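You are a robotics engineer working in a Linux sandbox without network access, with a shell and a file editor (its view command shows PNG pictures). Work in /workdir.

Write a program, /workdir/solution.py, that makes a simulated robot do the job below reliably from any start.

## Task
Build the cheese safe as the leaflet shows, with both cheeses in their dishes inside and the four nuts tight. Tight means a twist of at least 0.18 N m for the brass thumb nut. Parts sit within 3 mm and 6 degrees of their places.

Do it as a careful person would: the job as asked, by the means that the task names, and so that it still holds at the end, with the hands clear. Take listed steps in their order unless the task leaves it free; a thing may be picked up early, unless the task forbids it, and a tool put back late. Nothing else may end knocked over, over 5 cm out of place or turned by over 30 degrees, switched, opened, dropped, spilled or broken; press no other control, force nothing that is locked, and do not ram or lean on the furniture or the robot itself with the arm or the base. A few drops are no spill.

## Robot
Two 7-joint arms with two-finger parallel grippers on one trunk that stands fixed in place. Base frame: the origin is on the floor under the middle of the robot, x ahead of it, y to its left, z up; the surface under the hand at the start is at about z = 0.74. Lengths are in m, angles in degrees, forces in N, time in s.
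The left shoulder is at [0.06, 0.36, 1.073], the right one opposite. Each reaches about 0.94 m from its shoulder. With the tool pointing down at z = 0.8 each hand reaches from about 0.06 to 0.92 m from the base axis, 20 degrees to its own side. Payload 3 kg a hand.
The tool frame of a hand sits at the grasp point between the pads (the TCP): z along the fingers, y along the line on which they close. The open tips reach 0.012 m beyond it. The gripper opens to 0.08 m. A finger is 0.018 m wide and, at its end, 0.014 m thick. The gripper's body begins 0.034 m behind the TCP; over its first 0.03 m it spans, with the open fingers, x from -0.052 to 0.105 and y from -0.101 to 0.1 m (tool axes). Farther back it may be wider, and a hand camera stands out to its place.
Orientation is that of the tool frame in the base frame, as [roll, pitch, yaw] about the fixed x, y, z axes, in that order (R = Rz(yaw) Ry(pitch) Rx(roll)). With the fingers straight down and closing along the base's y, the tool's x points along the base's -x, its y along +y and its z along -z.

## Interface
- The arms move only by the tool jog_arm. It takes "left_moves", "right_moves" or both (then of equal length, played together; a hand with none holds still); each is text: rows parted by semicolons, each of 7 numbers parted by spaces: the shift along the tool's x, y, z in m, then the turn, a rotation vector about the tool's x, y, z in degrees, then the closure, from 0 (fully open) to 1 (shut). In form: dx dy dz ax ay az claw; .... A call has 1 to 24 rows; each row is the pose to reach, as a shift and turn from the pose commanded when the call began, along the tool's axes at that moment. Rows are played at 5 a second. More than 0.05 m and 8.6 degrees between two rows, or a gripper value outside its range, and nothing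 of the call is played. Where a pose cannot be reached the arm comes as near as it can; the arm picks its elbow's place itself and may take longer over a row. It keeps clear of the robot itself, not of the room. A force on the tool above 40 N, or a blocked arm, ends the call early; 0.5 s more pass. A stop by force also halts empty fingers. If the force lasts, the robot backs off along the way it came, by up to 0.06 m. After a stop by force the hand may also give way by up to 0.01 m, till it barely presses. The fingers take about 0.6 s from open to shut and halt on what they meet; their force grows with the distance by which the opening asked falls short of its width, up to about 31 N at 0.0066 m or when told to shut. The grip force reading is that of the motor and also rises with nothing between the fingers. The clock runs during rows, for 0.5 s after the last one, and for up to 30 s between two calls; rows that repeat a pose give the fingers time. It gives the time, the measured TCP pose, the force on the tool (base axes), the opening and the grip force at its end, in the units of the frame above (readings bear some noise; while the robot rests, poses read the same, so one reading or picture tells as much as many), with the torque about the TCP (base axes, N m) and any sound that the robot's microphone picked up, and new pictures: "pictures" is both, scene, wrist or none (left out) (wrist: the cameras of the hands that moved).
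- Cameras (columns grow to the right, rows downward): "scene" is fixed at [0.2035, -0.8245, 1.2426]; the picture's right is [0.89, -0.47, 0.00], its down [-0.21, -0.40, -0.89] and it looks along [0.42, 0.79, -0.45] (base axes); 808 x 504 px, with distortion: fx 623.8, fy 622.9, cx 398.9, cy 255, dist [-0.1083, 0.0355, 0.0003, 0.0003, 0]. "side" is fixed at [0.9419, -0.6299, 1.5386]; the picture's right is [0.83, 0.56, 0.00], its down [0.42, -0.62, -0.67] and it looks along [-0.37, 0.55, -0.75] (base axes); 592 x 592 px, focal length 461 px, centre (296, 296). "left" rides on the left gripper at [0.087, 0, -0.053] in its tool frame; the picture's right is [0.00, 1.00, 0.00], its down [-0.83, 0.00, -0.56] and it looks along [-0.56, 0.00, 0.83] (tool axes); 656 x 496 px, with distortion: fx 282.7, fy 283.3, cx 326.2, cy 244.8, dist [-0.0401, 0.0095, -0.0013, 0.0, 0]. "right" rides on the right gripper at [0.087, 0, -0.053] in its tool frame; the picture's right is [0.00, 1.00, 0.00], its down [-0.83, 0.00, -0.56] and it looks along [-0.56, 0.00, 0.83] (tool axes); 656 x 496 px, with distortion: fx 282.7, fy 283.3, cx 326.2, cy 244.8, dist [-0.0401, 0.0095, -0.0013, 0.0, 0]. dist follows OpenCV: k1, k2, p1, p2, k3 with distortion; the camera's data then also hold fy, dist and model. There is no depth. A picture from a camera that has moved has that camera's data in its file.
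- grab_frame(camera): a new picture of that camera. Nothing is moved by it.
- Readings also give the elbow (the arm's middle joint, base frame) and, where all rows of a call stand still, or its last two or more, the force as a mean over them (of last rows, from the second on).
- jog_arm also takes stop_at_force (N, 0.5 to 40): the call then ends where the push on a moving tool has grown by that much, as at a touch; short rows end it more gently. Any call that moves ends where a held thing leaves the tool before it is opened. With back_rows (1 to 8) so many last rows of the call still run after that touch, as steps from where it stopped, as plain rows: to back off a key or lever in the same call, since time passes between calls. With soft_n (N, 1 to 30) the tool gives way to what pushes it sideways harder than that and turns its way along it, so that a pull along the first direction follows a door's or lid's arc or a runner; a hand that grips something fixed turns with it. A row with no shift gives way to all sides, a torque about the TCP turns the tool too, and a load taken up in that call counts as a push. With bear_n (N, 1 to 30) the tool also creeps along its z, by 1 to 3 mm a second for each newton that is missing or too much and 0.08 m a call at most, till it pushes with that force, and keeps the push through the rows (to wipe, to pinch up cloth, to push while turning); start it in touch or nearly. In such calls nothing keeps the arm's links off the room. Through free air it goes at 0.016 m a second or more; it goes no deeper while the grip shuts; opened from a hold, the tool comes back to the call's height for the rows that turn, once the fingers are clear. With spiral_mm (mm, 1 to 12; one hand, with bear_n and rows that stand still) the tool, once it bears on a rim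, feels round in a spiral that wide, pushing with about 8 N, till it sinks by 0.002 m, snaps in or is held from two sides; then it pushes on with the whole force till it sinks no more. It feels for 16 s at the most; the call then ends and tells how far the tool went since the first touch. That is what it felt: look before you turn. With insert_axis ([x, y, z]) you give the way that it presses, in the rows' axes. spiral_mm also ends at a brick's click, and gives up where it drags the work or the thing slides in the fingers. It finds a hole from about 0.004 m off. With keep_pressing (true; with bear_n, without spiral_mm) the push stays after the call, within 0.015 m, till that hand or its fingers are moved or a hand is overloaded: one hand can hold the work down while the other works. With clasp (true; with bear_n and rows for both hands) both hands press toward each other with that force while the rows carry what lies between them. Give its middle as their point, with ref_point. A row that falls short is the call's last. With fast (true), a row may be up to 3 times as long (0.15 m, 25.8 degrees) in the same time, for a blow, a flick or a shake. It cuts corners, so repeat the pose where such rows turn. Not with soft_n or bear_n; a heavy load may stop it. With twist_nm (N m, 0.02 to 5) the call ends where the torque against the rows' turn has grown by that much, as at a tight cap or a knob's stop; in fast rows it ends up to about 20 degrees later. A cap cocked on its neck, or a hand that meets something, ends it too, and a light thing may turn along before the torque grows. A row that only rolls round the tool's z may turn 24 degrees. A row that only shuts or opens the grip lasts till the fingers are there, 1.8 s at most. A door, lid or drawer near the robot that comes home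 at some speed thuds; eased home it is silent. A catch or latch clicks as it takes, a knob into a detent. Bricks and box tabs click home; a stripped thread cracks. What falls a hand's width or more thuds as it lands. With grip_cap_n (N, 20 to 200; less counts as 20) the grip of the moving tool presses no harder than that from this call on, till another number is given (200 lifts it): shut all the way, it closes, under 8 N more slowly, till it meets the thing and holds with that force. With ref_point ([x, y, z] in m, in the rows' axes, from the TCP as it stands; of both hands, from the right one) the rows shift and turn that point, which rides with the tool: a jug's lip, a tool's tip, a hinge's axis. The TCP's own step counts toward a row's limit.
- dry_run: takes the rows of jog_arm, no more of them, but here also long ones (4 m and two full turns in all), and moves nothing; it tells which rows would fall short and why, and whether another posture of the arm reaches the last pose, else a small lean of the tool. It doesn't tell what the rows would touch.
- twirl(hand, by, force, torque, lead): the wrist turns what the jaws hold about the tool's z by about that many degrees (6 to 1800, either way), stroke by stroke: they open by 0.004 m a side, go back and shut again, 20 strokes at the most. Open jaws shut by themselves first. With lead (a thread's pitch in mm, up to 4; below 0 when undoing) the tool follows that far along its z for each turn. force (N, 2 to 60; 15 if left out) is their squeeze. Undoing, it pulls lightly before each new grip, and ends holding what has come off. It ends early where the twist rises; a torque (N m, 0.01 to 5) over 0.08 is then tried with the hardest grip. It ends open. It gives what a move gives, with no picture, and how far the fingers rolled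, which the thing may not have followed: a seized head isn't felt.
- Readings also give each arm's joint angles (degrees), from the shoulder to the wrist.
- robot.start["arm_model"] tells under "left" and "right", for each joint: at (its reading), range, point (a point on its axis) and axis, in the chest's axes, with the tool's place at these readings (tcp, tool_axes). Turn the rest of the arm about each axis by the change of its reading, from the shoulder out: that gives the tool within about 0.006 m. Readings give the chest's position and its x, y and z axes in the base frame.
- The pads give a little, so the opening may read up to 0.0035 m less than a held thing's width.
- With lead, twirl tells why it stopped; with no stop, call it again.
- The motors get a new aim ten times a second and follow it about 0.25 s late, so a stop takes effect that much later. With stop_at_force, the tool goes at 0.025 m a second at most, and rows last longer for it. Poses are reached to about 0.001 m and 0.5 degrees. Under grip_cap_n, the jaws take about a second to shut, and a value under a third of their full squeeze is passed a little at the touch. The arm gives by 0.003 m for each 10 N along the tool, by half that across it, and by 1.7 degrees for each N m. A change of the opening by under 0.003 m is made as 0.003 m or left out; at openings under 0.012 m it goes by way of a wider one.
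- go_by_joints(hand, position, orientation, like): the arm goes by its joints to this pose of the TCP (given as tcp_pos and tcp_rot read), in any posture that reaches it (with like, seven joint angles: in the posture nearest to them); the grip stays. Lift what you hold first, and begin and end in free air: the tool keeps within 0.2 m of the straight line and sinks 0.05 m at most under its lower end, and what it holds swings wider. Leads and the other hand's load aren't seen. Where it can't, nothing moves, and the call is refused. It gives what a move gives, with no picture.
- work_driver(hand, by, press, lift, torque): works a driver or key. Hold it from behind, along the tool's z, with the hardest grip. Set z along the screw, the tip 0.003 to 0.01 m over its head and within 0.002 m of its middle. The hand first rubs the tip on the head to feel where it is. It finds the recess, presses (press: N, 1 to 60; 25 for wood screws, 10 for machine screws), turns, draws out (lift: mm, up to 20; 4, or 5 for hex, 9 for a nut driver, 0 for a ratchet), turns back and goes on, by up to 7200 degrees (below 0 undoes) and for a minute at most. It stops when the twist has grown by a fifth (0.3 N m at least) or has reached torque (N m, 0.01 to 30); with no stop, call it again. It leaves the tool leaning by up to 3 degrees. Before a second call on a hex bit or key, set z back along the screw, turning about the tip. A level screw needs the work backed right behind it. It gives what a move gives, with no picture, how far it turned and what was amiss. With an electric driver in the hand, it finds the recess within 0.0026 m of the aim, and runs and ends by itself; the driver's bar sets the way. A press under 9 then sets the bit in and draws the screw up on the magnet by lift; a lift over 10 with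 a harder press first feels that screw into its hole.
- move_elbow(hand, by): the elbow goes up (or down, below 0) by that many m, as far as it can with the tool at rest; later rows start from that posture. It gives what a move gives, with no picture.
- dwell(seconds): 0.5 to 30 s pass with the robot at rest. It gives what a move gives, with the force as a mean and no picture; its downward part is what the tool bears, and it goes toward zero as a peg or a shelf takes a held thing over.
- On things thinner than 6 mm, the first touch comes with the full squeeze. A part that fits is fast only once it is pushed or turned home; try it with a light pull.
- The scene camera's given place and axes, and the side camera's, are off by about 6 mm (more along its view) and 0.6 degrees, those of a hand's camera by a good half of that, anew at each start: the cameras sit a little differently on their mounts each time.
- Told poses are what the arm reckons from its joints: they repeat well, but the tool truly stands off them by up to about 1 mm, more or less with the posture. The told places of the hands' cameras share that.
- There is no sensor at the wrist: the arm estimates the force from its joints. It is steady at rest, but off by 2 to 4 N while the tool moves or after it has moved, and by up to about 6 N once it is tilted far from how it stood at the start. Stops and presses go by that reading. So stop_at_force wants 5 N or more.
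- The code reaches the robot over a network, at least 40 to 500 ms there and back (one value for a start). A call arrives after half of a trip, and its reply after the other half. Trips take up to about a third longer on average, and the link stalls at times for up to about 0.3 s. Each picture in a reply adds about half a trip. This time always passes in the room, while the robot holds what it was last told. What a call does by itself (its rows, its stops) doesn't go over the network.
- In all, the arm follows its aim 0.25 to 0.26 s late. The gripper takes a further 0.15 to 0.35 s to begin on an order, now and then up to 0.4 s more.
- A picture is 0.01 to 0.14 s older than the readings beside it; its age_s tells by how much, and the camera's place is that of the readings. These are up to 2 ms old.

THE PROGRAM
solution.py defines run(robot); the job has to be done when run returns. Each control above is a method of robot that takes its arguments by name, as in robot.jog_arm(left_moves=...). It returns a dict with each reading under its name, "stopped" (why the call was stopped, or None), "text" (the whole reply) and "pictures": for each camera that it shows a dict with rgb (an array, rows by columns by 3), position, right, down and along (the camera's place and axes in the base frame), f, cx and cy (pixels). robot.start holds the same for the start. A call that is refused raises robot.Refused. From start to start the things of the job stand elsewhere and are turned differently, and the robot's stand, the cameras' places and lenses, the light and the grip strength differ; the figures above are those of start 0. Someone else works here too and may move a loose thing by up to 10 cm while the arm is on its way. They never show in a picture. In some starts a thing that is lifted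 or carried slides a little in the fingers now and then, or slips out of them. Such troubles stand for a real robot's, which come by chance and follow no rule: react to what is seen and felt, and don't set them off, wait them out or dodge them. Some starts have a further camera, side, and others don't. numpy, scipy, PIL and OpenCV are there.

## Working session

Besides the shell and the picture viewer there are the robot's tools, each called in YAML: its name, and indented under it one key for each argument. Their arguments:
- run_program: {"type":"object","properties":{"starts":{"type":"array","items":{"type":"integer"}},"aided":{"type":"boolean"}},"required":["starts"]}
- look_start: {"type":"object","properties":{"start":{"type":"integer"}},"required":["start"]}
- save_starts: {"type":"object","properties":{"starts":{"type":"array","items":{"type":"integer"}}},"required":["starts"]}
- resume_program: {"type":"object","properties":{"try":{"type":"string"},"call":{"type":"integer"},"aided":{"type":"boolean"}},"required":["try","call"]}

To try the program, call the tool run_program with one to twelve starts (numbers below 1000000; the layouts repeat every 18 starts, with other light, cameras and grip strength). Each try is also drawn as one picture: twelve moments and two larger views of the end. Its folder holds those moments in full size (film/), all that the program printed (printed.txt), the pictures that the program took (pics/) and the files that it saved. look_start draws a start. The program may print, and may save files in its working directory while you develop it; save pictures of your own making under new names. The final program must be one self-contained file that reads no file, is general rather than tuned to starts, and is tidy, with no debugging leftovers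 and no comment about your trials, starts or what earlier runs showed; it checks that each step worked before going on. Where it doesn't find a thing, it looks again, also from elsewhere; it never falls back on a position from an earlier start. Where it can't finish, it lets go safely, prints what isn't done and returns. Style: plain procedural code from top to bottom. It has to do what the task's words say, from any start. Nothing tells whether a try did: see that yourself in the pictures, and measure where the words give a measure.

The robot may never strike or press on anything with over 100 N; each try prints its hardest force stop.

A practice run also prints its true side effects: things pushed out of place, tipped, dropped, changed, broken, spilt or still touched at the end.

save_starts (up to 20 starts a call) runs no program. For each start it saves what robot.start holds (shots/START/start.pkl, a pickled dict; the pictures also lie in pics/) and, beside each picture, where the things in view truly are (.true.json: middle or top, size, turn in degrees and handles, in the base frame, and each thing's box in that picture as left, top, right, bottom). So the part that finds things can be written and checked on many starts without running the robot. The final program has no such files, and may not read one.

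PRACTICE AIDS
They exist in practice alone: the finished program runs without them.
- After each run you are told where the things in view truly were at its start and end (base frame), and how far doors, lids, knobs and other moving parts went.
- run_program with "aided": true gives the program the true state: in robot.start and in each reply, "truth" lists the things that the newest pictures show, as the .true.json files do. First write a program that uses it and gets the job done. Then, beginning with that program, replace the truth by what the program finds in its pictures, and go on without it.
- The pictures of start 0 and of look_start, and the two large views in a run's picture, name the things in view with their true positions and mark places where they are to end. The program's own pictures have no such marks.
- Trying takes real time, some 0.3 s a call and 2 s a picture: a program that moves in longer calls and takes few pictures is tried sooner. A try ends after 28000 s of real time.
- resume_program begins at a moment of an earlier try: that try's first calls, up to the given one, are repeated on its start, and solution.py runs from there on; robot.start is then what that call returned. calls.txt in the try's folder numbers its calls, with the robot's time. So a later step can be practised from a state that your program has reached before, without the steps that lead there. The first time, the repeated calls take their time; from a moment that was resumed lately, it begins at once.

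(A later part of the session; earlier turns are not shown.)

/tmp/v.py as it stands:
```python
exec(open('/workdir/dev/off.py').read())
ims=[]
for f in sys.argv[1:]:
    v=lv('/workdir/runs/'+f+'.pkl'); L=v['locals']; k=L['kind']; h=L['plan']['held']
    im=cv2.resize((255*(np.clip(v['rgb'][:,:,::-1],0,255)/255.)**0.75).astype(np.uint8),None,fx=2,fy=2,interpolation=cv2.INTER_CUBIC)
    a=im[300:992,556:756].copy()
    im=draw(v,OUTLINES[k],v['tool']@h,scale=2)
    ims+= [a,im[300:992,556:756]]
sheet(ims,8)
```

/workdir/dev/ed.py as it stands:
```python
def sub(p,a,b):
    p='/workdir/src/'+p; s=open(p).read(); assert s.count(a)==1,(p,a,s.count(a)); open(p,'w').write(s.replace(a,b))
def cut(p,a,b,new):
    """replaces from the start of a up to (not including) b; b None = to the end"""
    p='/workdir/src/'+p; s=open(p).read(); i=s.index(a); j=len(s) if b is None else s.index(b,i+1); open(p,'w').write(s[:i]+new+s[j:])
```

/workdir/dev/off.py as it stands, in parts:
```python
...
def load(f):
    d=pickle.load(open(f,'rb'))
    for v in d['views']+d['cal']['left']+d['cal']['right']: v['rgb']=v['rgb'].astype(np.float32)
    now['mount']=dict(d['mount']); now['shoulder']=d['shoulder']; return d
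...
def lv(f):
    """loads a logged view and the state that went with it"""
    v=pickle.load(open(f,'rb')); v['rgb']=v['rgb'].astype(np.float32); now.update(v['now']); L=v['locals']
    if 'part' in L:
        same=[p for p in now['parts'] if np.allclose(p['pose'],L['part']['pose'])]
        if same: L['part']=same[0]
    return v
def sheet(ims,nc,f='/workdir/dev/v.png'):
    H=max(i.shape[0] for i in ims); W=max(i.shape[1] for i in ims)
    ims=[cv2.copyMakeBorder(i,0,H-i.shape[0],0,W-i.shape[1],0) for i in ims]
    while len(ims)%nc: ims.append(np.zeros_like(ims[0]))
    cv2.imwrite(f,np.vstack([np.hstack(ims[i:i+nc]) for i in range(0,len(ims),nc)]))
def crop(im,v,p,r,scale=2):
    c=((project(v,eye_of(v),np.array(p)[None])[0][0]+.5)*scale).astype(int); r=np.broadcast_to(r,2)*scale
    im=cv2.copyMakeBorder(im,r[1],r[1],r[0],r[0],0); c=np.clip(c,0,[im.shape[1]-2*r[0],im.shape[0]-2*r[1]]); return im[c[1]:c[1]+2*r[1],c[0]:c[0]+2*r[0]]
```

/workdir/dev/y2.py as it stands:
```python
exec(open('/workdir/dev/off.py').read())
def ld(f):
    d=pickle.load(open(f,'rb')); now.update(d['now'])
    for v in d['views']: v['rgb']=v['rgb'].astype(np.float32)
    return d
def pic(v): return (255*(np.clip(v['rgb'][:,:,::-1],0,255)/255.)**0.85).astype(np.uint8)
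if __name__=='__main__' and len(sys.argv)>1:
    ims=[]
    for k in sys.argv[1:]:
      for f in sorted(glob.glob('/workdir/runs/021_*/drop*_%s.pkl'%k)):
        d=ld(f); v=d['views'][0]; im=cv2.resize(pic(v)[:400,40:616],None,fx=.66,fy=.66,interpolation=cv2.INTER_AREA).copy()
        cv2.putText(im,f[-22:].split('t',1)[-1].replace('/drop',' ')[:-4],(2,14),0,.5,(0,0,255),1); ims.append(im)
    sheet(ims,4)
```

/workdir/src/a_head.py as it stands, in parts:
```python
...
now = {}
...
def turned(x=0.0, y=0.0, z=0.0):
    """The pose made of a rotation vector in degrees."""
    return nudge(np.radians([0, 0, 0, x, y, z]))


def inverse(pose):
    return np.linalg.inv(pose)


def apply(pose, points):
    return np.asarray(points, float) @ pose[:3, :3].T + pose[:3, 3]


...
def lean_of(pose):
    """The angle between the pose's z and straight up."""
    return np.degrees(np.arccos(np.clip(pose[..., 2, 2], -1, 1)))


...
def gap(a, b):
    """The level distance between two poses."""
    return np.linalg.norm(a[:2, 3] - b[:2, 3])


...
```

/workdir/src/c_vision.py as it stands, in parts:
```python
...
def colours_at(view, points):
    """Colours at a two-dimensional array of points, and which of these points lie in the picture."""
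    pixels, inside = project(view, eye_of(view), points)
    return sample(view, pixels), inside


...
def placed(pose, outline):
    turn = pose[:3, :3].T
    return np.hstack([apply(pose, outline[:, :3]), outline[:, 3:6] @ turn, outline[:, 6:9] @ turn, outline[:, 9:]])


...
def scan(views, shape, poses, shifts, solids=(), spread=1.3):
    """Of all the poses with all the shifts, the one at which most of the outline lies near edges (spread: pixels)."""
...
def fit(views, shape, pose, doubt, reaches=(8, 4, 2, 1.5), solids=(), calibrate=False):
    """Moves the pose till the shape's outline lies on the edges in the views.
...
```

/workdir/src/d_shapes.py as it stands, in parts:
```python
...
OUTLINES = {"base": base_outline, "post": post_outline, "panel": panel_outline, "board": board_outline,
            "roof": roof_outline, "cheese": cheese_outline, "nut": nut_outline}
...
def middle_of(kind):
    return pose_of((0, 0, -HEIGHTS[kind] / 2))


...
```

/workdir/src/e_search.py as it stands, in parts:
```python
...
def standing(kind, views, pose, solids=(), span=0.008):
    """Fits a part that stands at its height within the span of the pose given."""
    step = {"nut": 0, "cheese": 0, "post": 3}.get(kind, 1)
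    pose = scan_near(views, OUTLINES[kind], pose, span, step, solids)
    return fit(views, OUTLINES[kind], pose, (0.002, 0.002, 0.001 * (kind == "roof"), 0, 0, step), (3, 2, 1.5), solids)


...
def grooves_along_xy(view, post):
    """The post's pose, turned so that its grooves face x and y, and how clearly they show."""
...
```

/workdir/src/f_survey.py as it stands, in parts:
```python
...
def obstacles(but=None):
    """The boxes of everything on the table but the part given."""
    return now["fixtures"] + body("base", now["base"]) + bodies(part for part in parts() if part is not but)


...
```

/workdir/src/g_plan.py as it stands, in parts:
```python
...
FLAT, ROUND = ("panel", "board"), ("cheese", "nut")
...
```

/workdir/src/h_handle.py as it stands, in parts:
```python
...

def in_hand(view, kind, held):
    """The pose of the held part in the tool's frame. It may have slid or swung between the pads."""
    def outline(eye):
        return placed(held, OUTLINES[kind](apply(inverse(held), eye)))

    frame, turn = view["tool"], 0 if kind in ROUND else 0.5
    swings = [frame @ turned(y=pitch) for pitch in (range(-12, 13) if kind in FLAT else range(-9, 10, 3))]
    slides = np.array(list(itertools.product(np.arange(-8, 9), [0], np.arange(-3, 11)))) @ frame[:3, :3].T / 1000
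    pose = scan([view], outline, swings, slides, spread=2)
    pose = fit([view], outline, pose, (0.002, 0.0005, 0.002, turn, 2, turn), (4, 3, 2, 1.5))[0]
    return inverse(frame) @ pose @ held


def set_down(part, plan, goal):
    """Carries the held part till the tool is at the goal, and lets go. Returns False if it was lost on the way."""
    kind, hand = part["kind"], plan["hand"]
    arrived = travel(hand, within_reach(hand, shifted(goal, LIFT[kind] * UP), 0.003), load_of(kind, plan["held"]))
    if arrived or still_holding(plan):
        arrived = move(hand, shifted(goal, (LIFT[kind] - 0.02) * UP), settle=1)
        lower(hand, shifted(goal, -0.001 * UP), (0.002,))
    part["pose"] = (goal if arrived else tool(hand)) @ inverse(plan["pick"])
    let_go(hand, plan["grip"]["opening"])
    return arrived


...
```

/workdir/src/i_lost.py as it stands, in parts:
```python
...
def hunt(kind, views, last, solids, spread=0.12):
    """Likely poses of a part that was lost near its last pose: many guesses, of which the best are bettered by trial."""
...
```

View /workdir/dev/v.png

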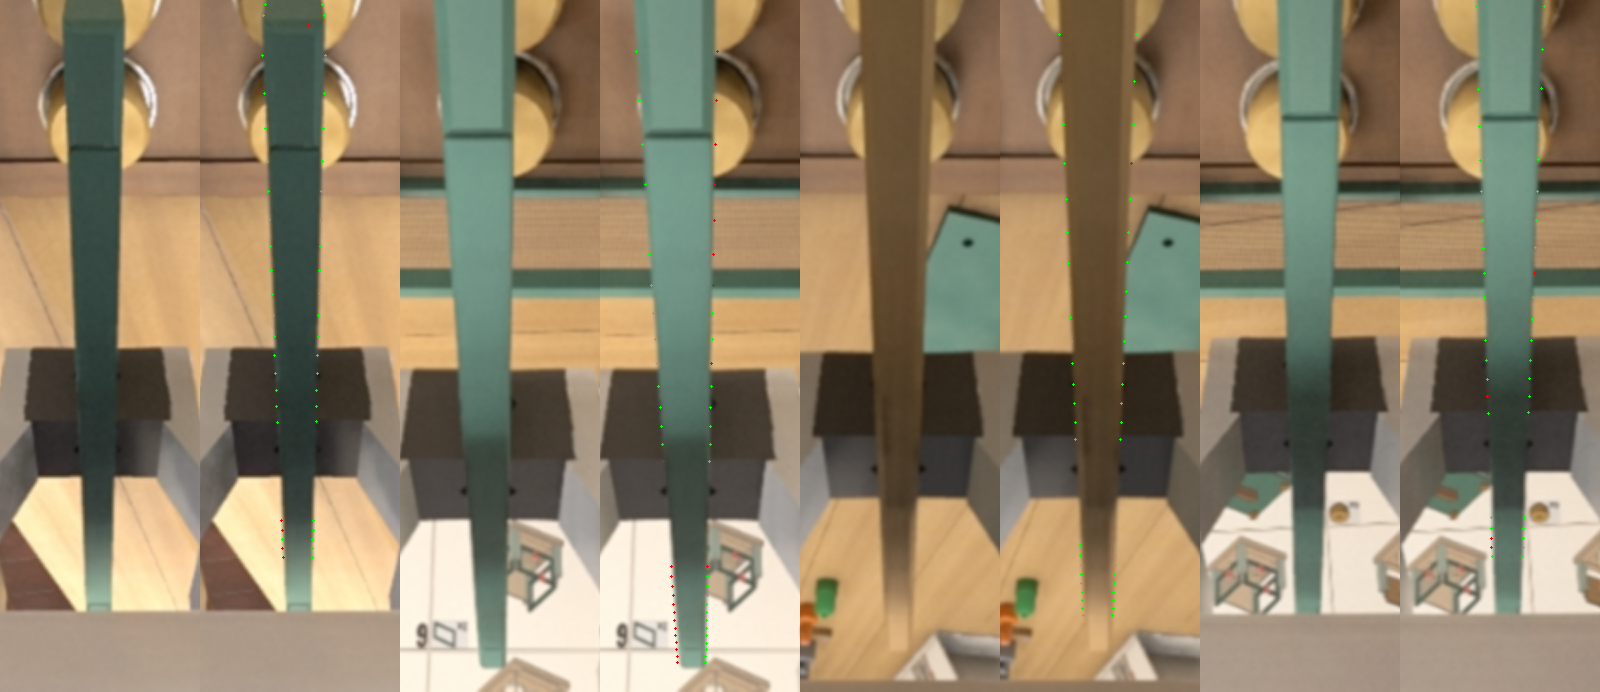

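```bash
cd /workdir && sed -i 's/300:992/0:600/g' /tmp/v.py && python3 /tmp/v.py 022_start303/v178 020_start112/v244 020_start117/v178 020_start115/v205 022_start304/v207 022_start304/v226 022_start302/v190 020_start114/v177
```

```text
(no output)
```

View /workdir/dev/v.png

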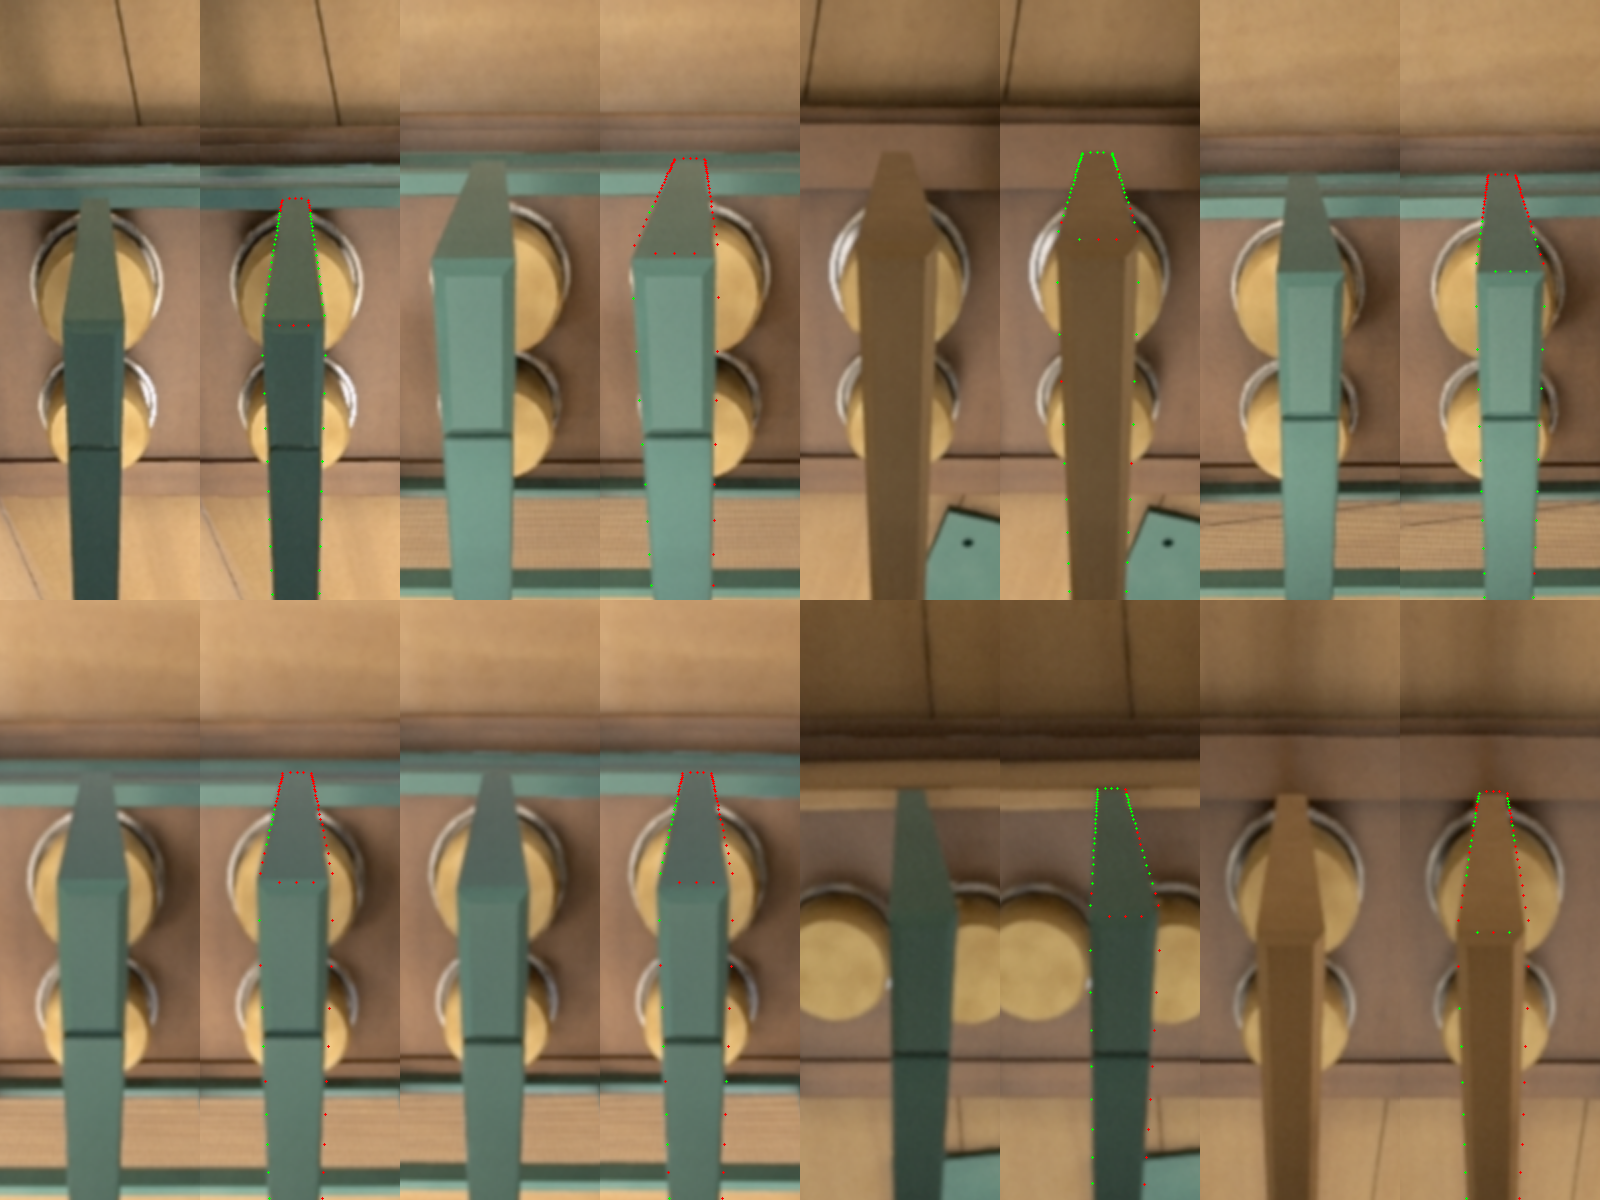

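```bash
cd /workdir && cat > /tmp/e.py <<'EOF'
exec(open('/workdir/dev/ed.py').read())
cut('h_handle.py','def in_hand(','def set_down(','''def in_hand(view, kind, held):
    """The pose of the held part in the tool's frame. It may have slid or swung between the pads."""
    def outline(eye):
        return placed(held, OUTLINES[kind](apply(inverse(held), eye)))

    frame, turn = view["tool"], 0 if kind in ROUND else 0.5
    swings = [frame @ turned(y=pitch) for pitch in (range(-12, 13) if kind in FLAT else range(-9, 10, 3))]
    slides = np.array(list(itertools.product(np.arange(-8, 9), [0], np.arange(-3, 11)))) @ frame[:3, :3].T / 1000
    near, far = (fit([view], outline, guess, (0.002, 0.0005, 0.002, turn, 2, turn), (6, 3, 2, 1.5))
                 for guess in (frame, scan([view], outline, swings, slides, spread=2)))
    return inverse(frame) @ (far if far[1] > near[1] + 0.15 else near)[0] @ held


''')
EOF
python3 /tmp/e.py; python3 dev/y5.py '022_*' '020_*'
```

```text
020_start120/v128.pkl post 0.0s diff 2.2 mm 0.8 deg share new 1.00 old 0.79 err new [-0.5  0.   0.5] old [-0.2  0.1 -1.4] tilt 1 new 1.1 old 1.9
022_start301/v065.pkl cheese 0.0s diff 5.6 mm 0.9 deg share new 0.91 old 0.36 
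022_start301/v071.pkl cheese 0.0s diff 5.3 mm 0.4 deg share new 0.89 old 0.42 
022_start302/v190.pkl panel 0.1s diff 1.3 mm 0.7 deg share new 0.83 old 0.78 
022_start303/v197.pkl panel 0.1s diff 15.5 mm 8.3 deg share new 0.98 old 0.44 
022_start303/v215.pkl panel 0.1s diff 12.7 mm 7.3 deg share new 1.00 old 0.48 
022_start303/v234.pkl panel 0.1s diff 13.8 mm 8.0 deg share new 0.97 old 0.43 
146
```

```bash
cd /workdir && ls runs/021_*/drop*_{post,nut}.pkl && cat > /tmp/v.py <<'EOF'
exec(open('/workdir/dev/y2.py').read().split("if __name__")[0])
ims=[]
for f in sys.argv[1:]:
    d=ld(f); V=d['views']; p=d['part']; kind=p['kind']; S=obstacles()
    P=hunt(kind,V,p['pose'],S); q,s=fit(V,OUTLINES[kind],P[0],(.003,.003,.003,5,5,5),(3,2,1.5),S); print(f,s,lean_of(q))
    for v in V:
        ims.append(cv2.resize(crop(pic(v),v,(q@middle_of(kind))[:3,3],65,1),None,fx=4,fy=4,interpolation=cv2.INTER_CUBIC))
sheet(ims,3)
EOF
python3 /tmp/v.py runs/021_start214/drop*_post.pkl runs/021_start115/drop*_post.pkl
```

```text
runs/021_start115/drop048_nut.pkl
runs/021_start115/drop133_post.pkl
runs/021_start115/drop201_nut.pkl
runs/021_start199/drop043_nut.pkl
runs/021_start199/drop087_post.pkl
runs/021_start199/drop199_nut.pkl
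runs/021_start200/drop042_nut.pkl
runs/021_start200/drop233_post.pkl
runs/021_start200/drop299_nut.pkl
runs/021_start203/drop043_nut.pkl
runs/021_start203/drop175_post.pkl
runs/021_start203/drop255_nut.pkl
runs/021_start206/drop043_nut.pkl
runs/021_start206/drop135_post.pkl
runs/021_start209/drop047_nut.pkl
runs/021_start209/drop166_post.pkl
runs/021_start209/drop239_nut.pkl
runs/021_start210/drop049_nut.pkl
runs/021_start210/drop135_post.pkl
runs/021_start210/drop204_nut.pkl
runs/021_start213/drop041_nut.pkl
runs/021_start213/drop134_post.pkl
runs/021_start213/drop203_nut.pkl
runs/021_start214/drop044_nut.pkl
runs/021_start214/drop188_post.pkl
runs/021_start214/drop259_nut.pkl
runs/021_start215/drop047_nut.pkl
runs/021_start215/drop123_post.pkl
runs/021_start215/drop313_nut.pkl
runs/021_start214/drop188_post.pkl 0.697841726618705 89.52001924531955
runs/021_start115/drop133_post.pkl 0.9004149377593361 96.18072515327374
```

View /workdir/dev/v.png

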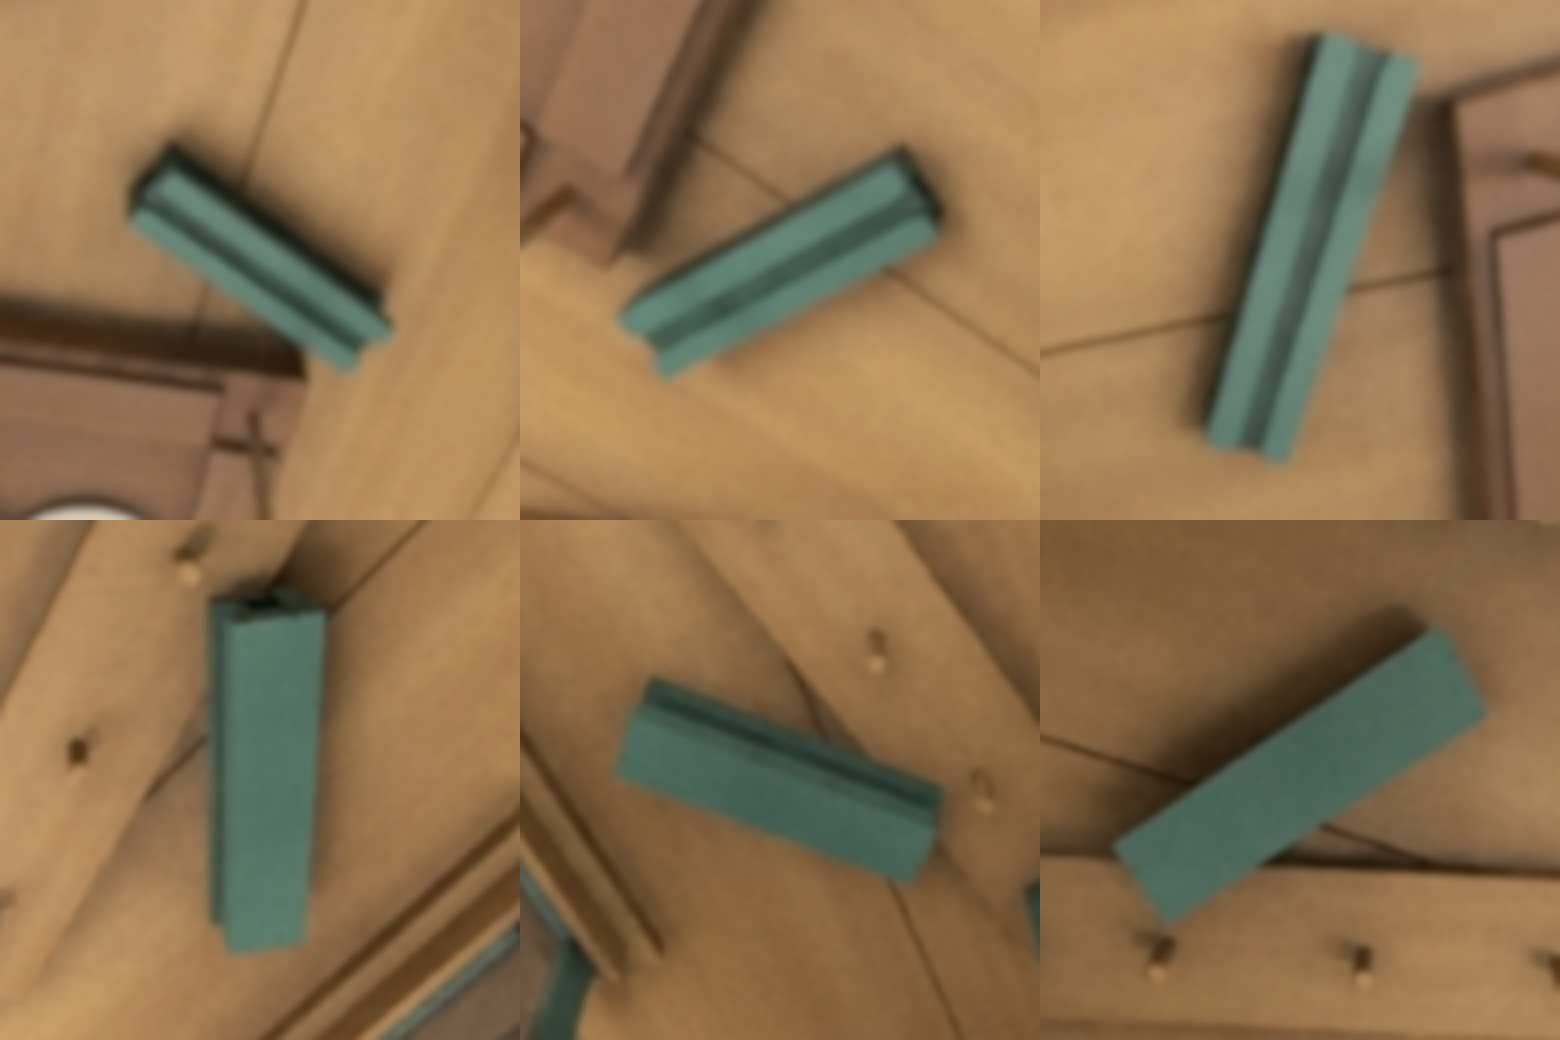

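```bash
cd /workdir && cat > /tmp/v.py <<'EOF'
exec(open('/workdir/dev/off.py').read())
ims=[]
for f in sorted(glob.glob('/workdir/runs/022_*/v*.pkl')+glob.glob('/workdir/runs/020_start11[245]/v*.pkl')):
    v=lv(f); L=v['locals']
    if v['caller']!='take' or L.get('kind')!='post': continue
    p,s=standing('post',[v],L['part']['pose'],obstacles(L['part'])); p,c=grooves_along_xy(v,p)
    g=np.stack(np.meshgrid(np.arange(-16,16,.125),np.arange(-16,16,.125),[0]),-1)[:,:,0]/1000
    im=colours_at(v,apply(p,g))[0]; im=np.clip(im/np.percentile(im,90)*220,0,255).astype(np.uint8)[:,:,::-1].copy()
    for k in (-12,-6,-4,4,6,12): cv2.line(im,(0,int((k+16)*8)),(6,int((k+16)*8)),(0,0,255),1); cv2.line(im,(250,int((k+16)*8)),(256,int((k+16)*8)),(0,0,255),1)
    ims.append(im)
sheet(ims[:24],6)
EOF
python3 /tmp/v.py
```

```text
(no output)
```

View /workdir/dev/v.png

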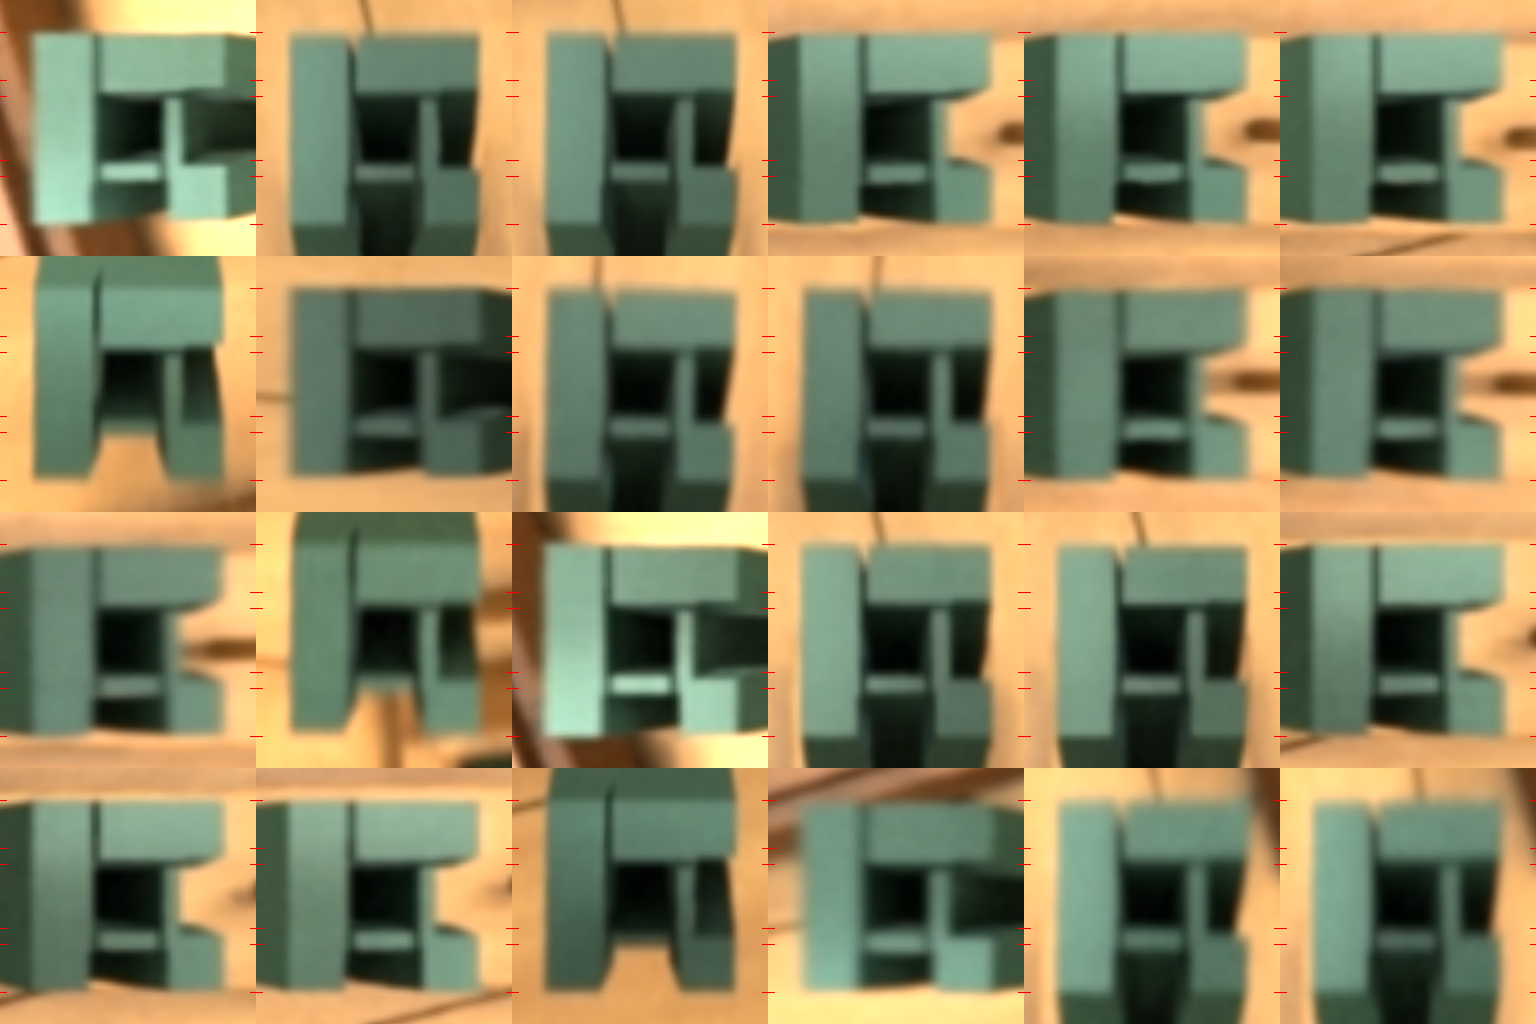

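```bash
cd /workdir && cat > dev/y6.py <<'EOF'
exec(open('/workdir/dev/y2.py').read().split("if __name__")[0])
import os
C=pickle.load(open('/workdir/dev/hunts.pkl','rb')) if os.path.exists('/workdir/dev/hunts.pkl') else {}
ims=[]
for f in sorted(glob.glob('/workdir/runs/021_*/drop*_nut.pkl')):
    d=ld(f); V=d['views']; p=d['part']; kind=p['kind']; S=obstacles()
    if f not in C: C[f]=hunt(kind,V,p['pose'],S)
    P=C[f]; q=P[0]; m=(q@middle_of(kind))[:3,3]
    T=min([t for t in d['truth'] if 'nut' in t['name']],key=lambda t:np.linalg.norm(t['centre']-m))
    print(f[18:],'lean %.0f'%lean_of(q),'err',((m-T['centre'])*1e3).round(1),'true z %.4f tilt %s'%(T['centre'][2],T['tilt']),'off %.0f'%(gap(q,p['pose'])*1e3),flush=True)
    for v in V:
        ims.append(cv2.resize(crop(pic(v),v,m,24,1),None,fx=3.5,fy=3.5,interpolation=cv2.INTER_CUBIC))
pickle.dump(C,open('/workdir/dev/hunts.pkl','wb'))
sheet(ims,9)
EOF
python3 dev/y6.py
```

```text
Traceback (most recent call last):
  File "/workdir/dev/y6.py", line 9, in <module>
    T=min([t for t in d['truth'] if 'nut' in t['name']],key=lambda t:np.linalg.norm(t['centre']-m))
                      ~^^^^^^^^^
TypeError: 'NoneType' object is not iterable
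```

View /workdir/dev/v.png

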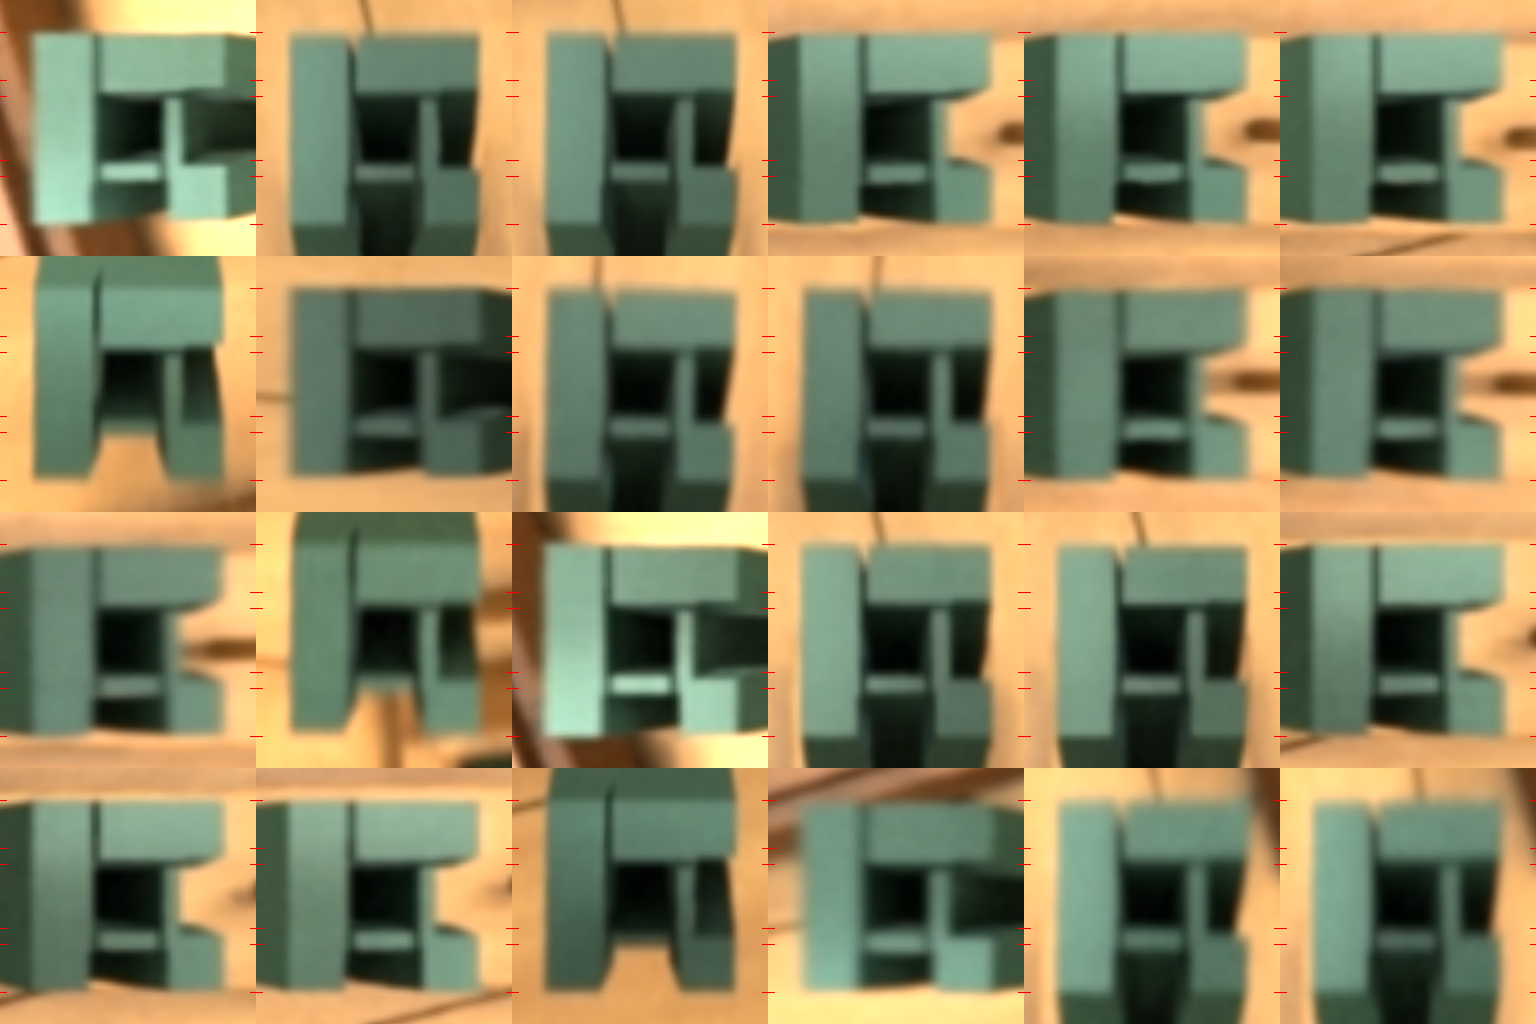

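```bash
cd /workdir && python3 - <<'EOF'
s=open('dev/y6.py').read()
s=s.replace("    T=min([t for t in d['truth'] if 'nut' in t['name']],key=lambda t:np.linalg.norm(t['centre']-m))\n","")
s=s.replace("'err',((m-T['centre'])*1e3).round(1),'true z %.4f tilt %s'%(T['centre'][2],T['tilt']),","'z %.4f'%m[2],'score %.2f %.2f'%now.get('score',(0,0)),")
open('dev/y6.py','w').write(s)
EOF
python3 dev/y6.py
```

```text
start115/drop048_nut.pkl lean 21 z 0.7726 score 0.16 0.11 off 36
start115/drop201_nut.pkl lean 104 z 0.7528 score 0.16 0.15 off 53
start199/drop043_nut.pkl lean 77 z 0.7697 score 0.09 0.06 off 312
start199/drop199_nut.pkl lean 114 z 0.7881 score 0.05 0.05 off 195
start200/drop042_nut.pkl lean 72 z 0.7730 score 0.20 0.11 off 31
start200/drop299_nut.pkl lean 69 z 0.7556 score 0.17 0.12 off 7
start203/drop043_nut.pkl lean 29 z 0.7468 score 0.15 0.10 off 165
start203/drop255_nut.pkl lean 23 z 0.7544 score 0.17 0.13 off 5
start206/drop043_nut.pkl lean 129 z 0.7576 score 0.13 0.12 off 213
start209/drop047_nut.pkl lean 85 z 0.7557 score 0.12 0.11 off 8
start209/drop239_nut.pkl lean 135 z 0.7502 score 0.17 0.16 off 157
start210/drop049_nut.pkl lean 29 z 0.7582 score 0.16 0.15 off 65
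start210/drop204_nut.pkl lean 106 z 0.7521 score 0.17 0.15 off 261
start213/drop041_nut.pkl lean 48 z 0.7615 score 0.13 0.09 off 201
start213/drop203_nut.pkl lean 80 z 0.8886 score 0.17 0.10 off 11
start214/drop044_nut.pkl lean 53 z 0.7564 score 0.11 0.10 off 268
start214/drop259_nut.pkl lean 59 z 0.7843 score 0.16 0.15 off 241
start215/drop047_nut.pkl lean 96 z 0.8898 score 0.17 0.12 off 7
start215/drop313_nut.pkl lean 108 z 0.7791 score 0.15 0.09 off 104
```

View /workdir/dev/v.png

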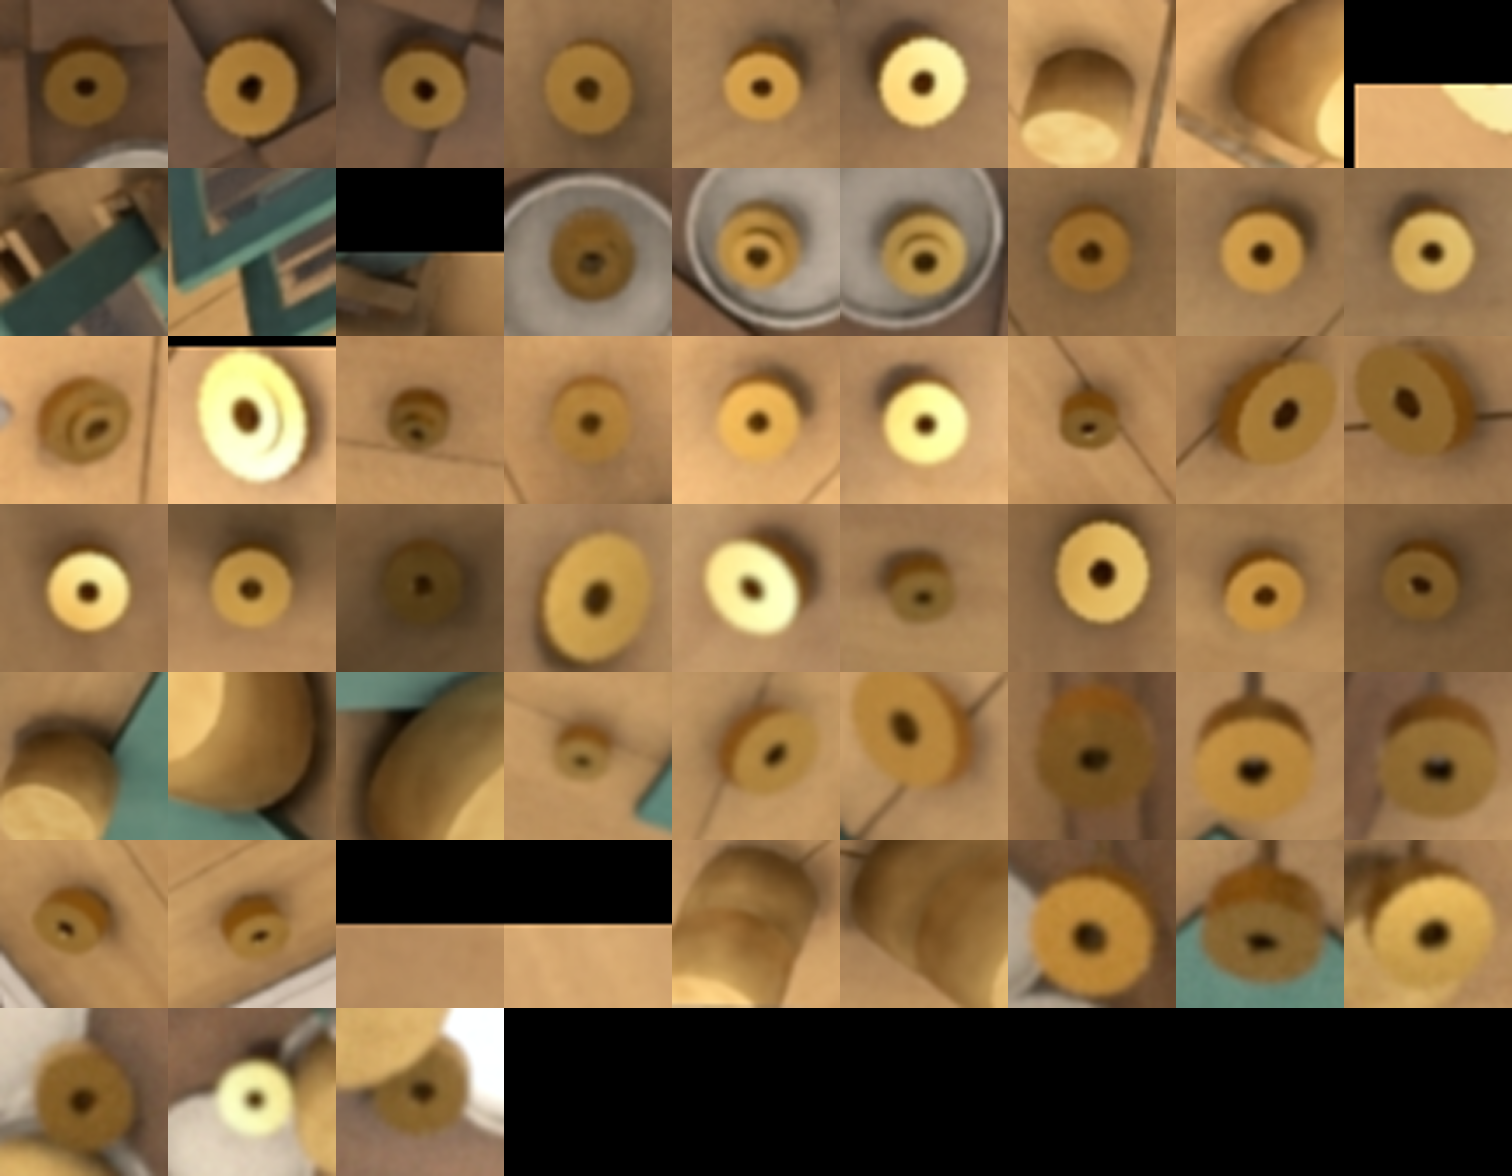

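```bash
cd /workdir && grep -h "twirl\|fit tighten" runs/022_start302/log.txt | cut -c1-210 | head -50; grep -n "def nut_outline" -A6 src/d_shapes.py
```

```text
[271] twirl ['fingers rolled: 1040.0', 'strokes: 7']
[272] twirl ['fingers rolled: 940.0', 'strokes: 6']
[273] twirl stop: the twist at the wrist rose to the torque asked for {'fingers rolled': 224.0}
[273] twirl ['fingers rolled: 224.0', 'strokes: 4']
[277]    fit tighten/nut_outline share 0.81 d [-0.1  0.2 -0.1] rot [0. 0. 0.] at [531.1  85.2 888.1]
[296] twirl ['fingers rolled: 1080.0', 'strokes: 7']
[297] twirl stop: the twist at the wrist rose to the torque asked for {'fingers rolled': 710.0}
[297] twirl ['fingers rolled: 710.0', 'strokes: 6']
[301]    fit tighten/nut_outline share 0.86 d [-0.1 -0.3 -1.7] rot [0. 0. 0.] at [513.9 -80.3 889. ]
[320] twirl ['fingers rolled: 1070.0', 'strokes: 7']
[321] twirl ['fingers rolled: 900.0', 'strokes: 6']
[322] twirl stop: the twist at the wrist rose to the torque asked for {'fingers rolled': 223.0}
[322] twirl ['fingers rolled: 223.0', 'strokes: 4']
[326]    fit tighten/nut_outline share 0.77 d [ 0.2 -0.2 -0.1] rot [ 0.  0. -0.] at [676.6 -98.2 888.2]
[351] twirl ['fingers rolled: 1070.0', 'strokes: 7']
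[352] twirl ['fingers rolled: 900.0', 'strokes: 6']
[353] twirl stop: the twist at the wrist rose to the torque asked for {'fingers rolled': 184.0}
[353] twirl ['fingers rolled: 184.0', 'strokes: 4']
[357]    fit tighten/nut_outline share 0.78 d [0.3 0.  0.1] rot [0. 0. 0.] at [694.4  66.  887. ]
[360] twirl stop: the twist at the wrist rose to the torque asked for {'fingers rolled': 2.0}
[360] twirl ['fingers rolled: 2.0', 'strokes: 2']
[364]    fit tighten/nut_outline share 0.84 d [ 0.  -0.  -0.2] rot [ 0.  0. -0.] at [531.6  83.7 888.1]
[367] twirl stop: the twist at the wrist rose to the torque asked for {'fingers rolled': 393.0}
[367] twirl ['fingers rolled: 393.0', 'strokes: 5']
[371]    fit tighten/nut_outline share 0.81 d [ 0.  -0.1 -1.2] rot [0. 0. 0.] at [514.1 -79.  887.2]
[374] twirl stop: the twist at the wrist rose to the torque asked for {'fingers rolled': 39.0}
[374] twirl ['fingers rolled: 39.0', 'strokes: 2']
[378]    fit tighten/nut_outline share 0.73 d [ 0.2  0.  -1.8] rot [ 0.  0. -0.] at [677.3 -97.6 886.6]
[381] twirl stop: the twist at the wrist rose to the torque asked for {'fingers rolled': 11.0}
[381] twirl ['fingers rolled: 11.0', 'strokes: 2']
[385]    fit tighten/nut_outline share 0.80 d [ 0.2 -0.1 -0.1] rot [0. 0. 0.] at [694.9  65.6 886.6]
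77:def nut_outline(eye):
78-    foot = ring((0, 0, -NUT_KNURL), NUT_RADIUS, ANY, 32)
79-    return np.vstack([ring((0, 0, 0), NUT_RADIUS, ANY, 40), ring((0, 0, -0.0007), NUT_HOLE, DARK, 16),
80-                      foot[facing(foot, eye)], flanks(eye, (0, 0), NUT_RADIUS, -NUT_KNURL, 0, ANY, 6)])
81-
82-
83-OUTLINES = {"base": base_outline, "post": post_outline, "panel": panel_outline, "board": board_outline,
```

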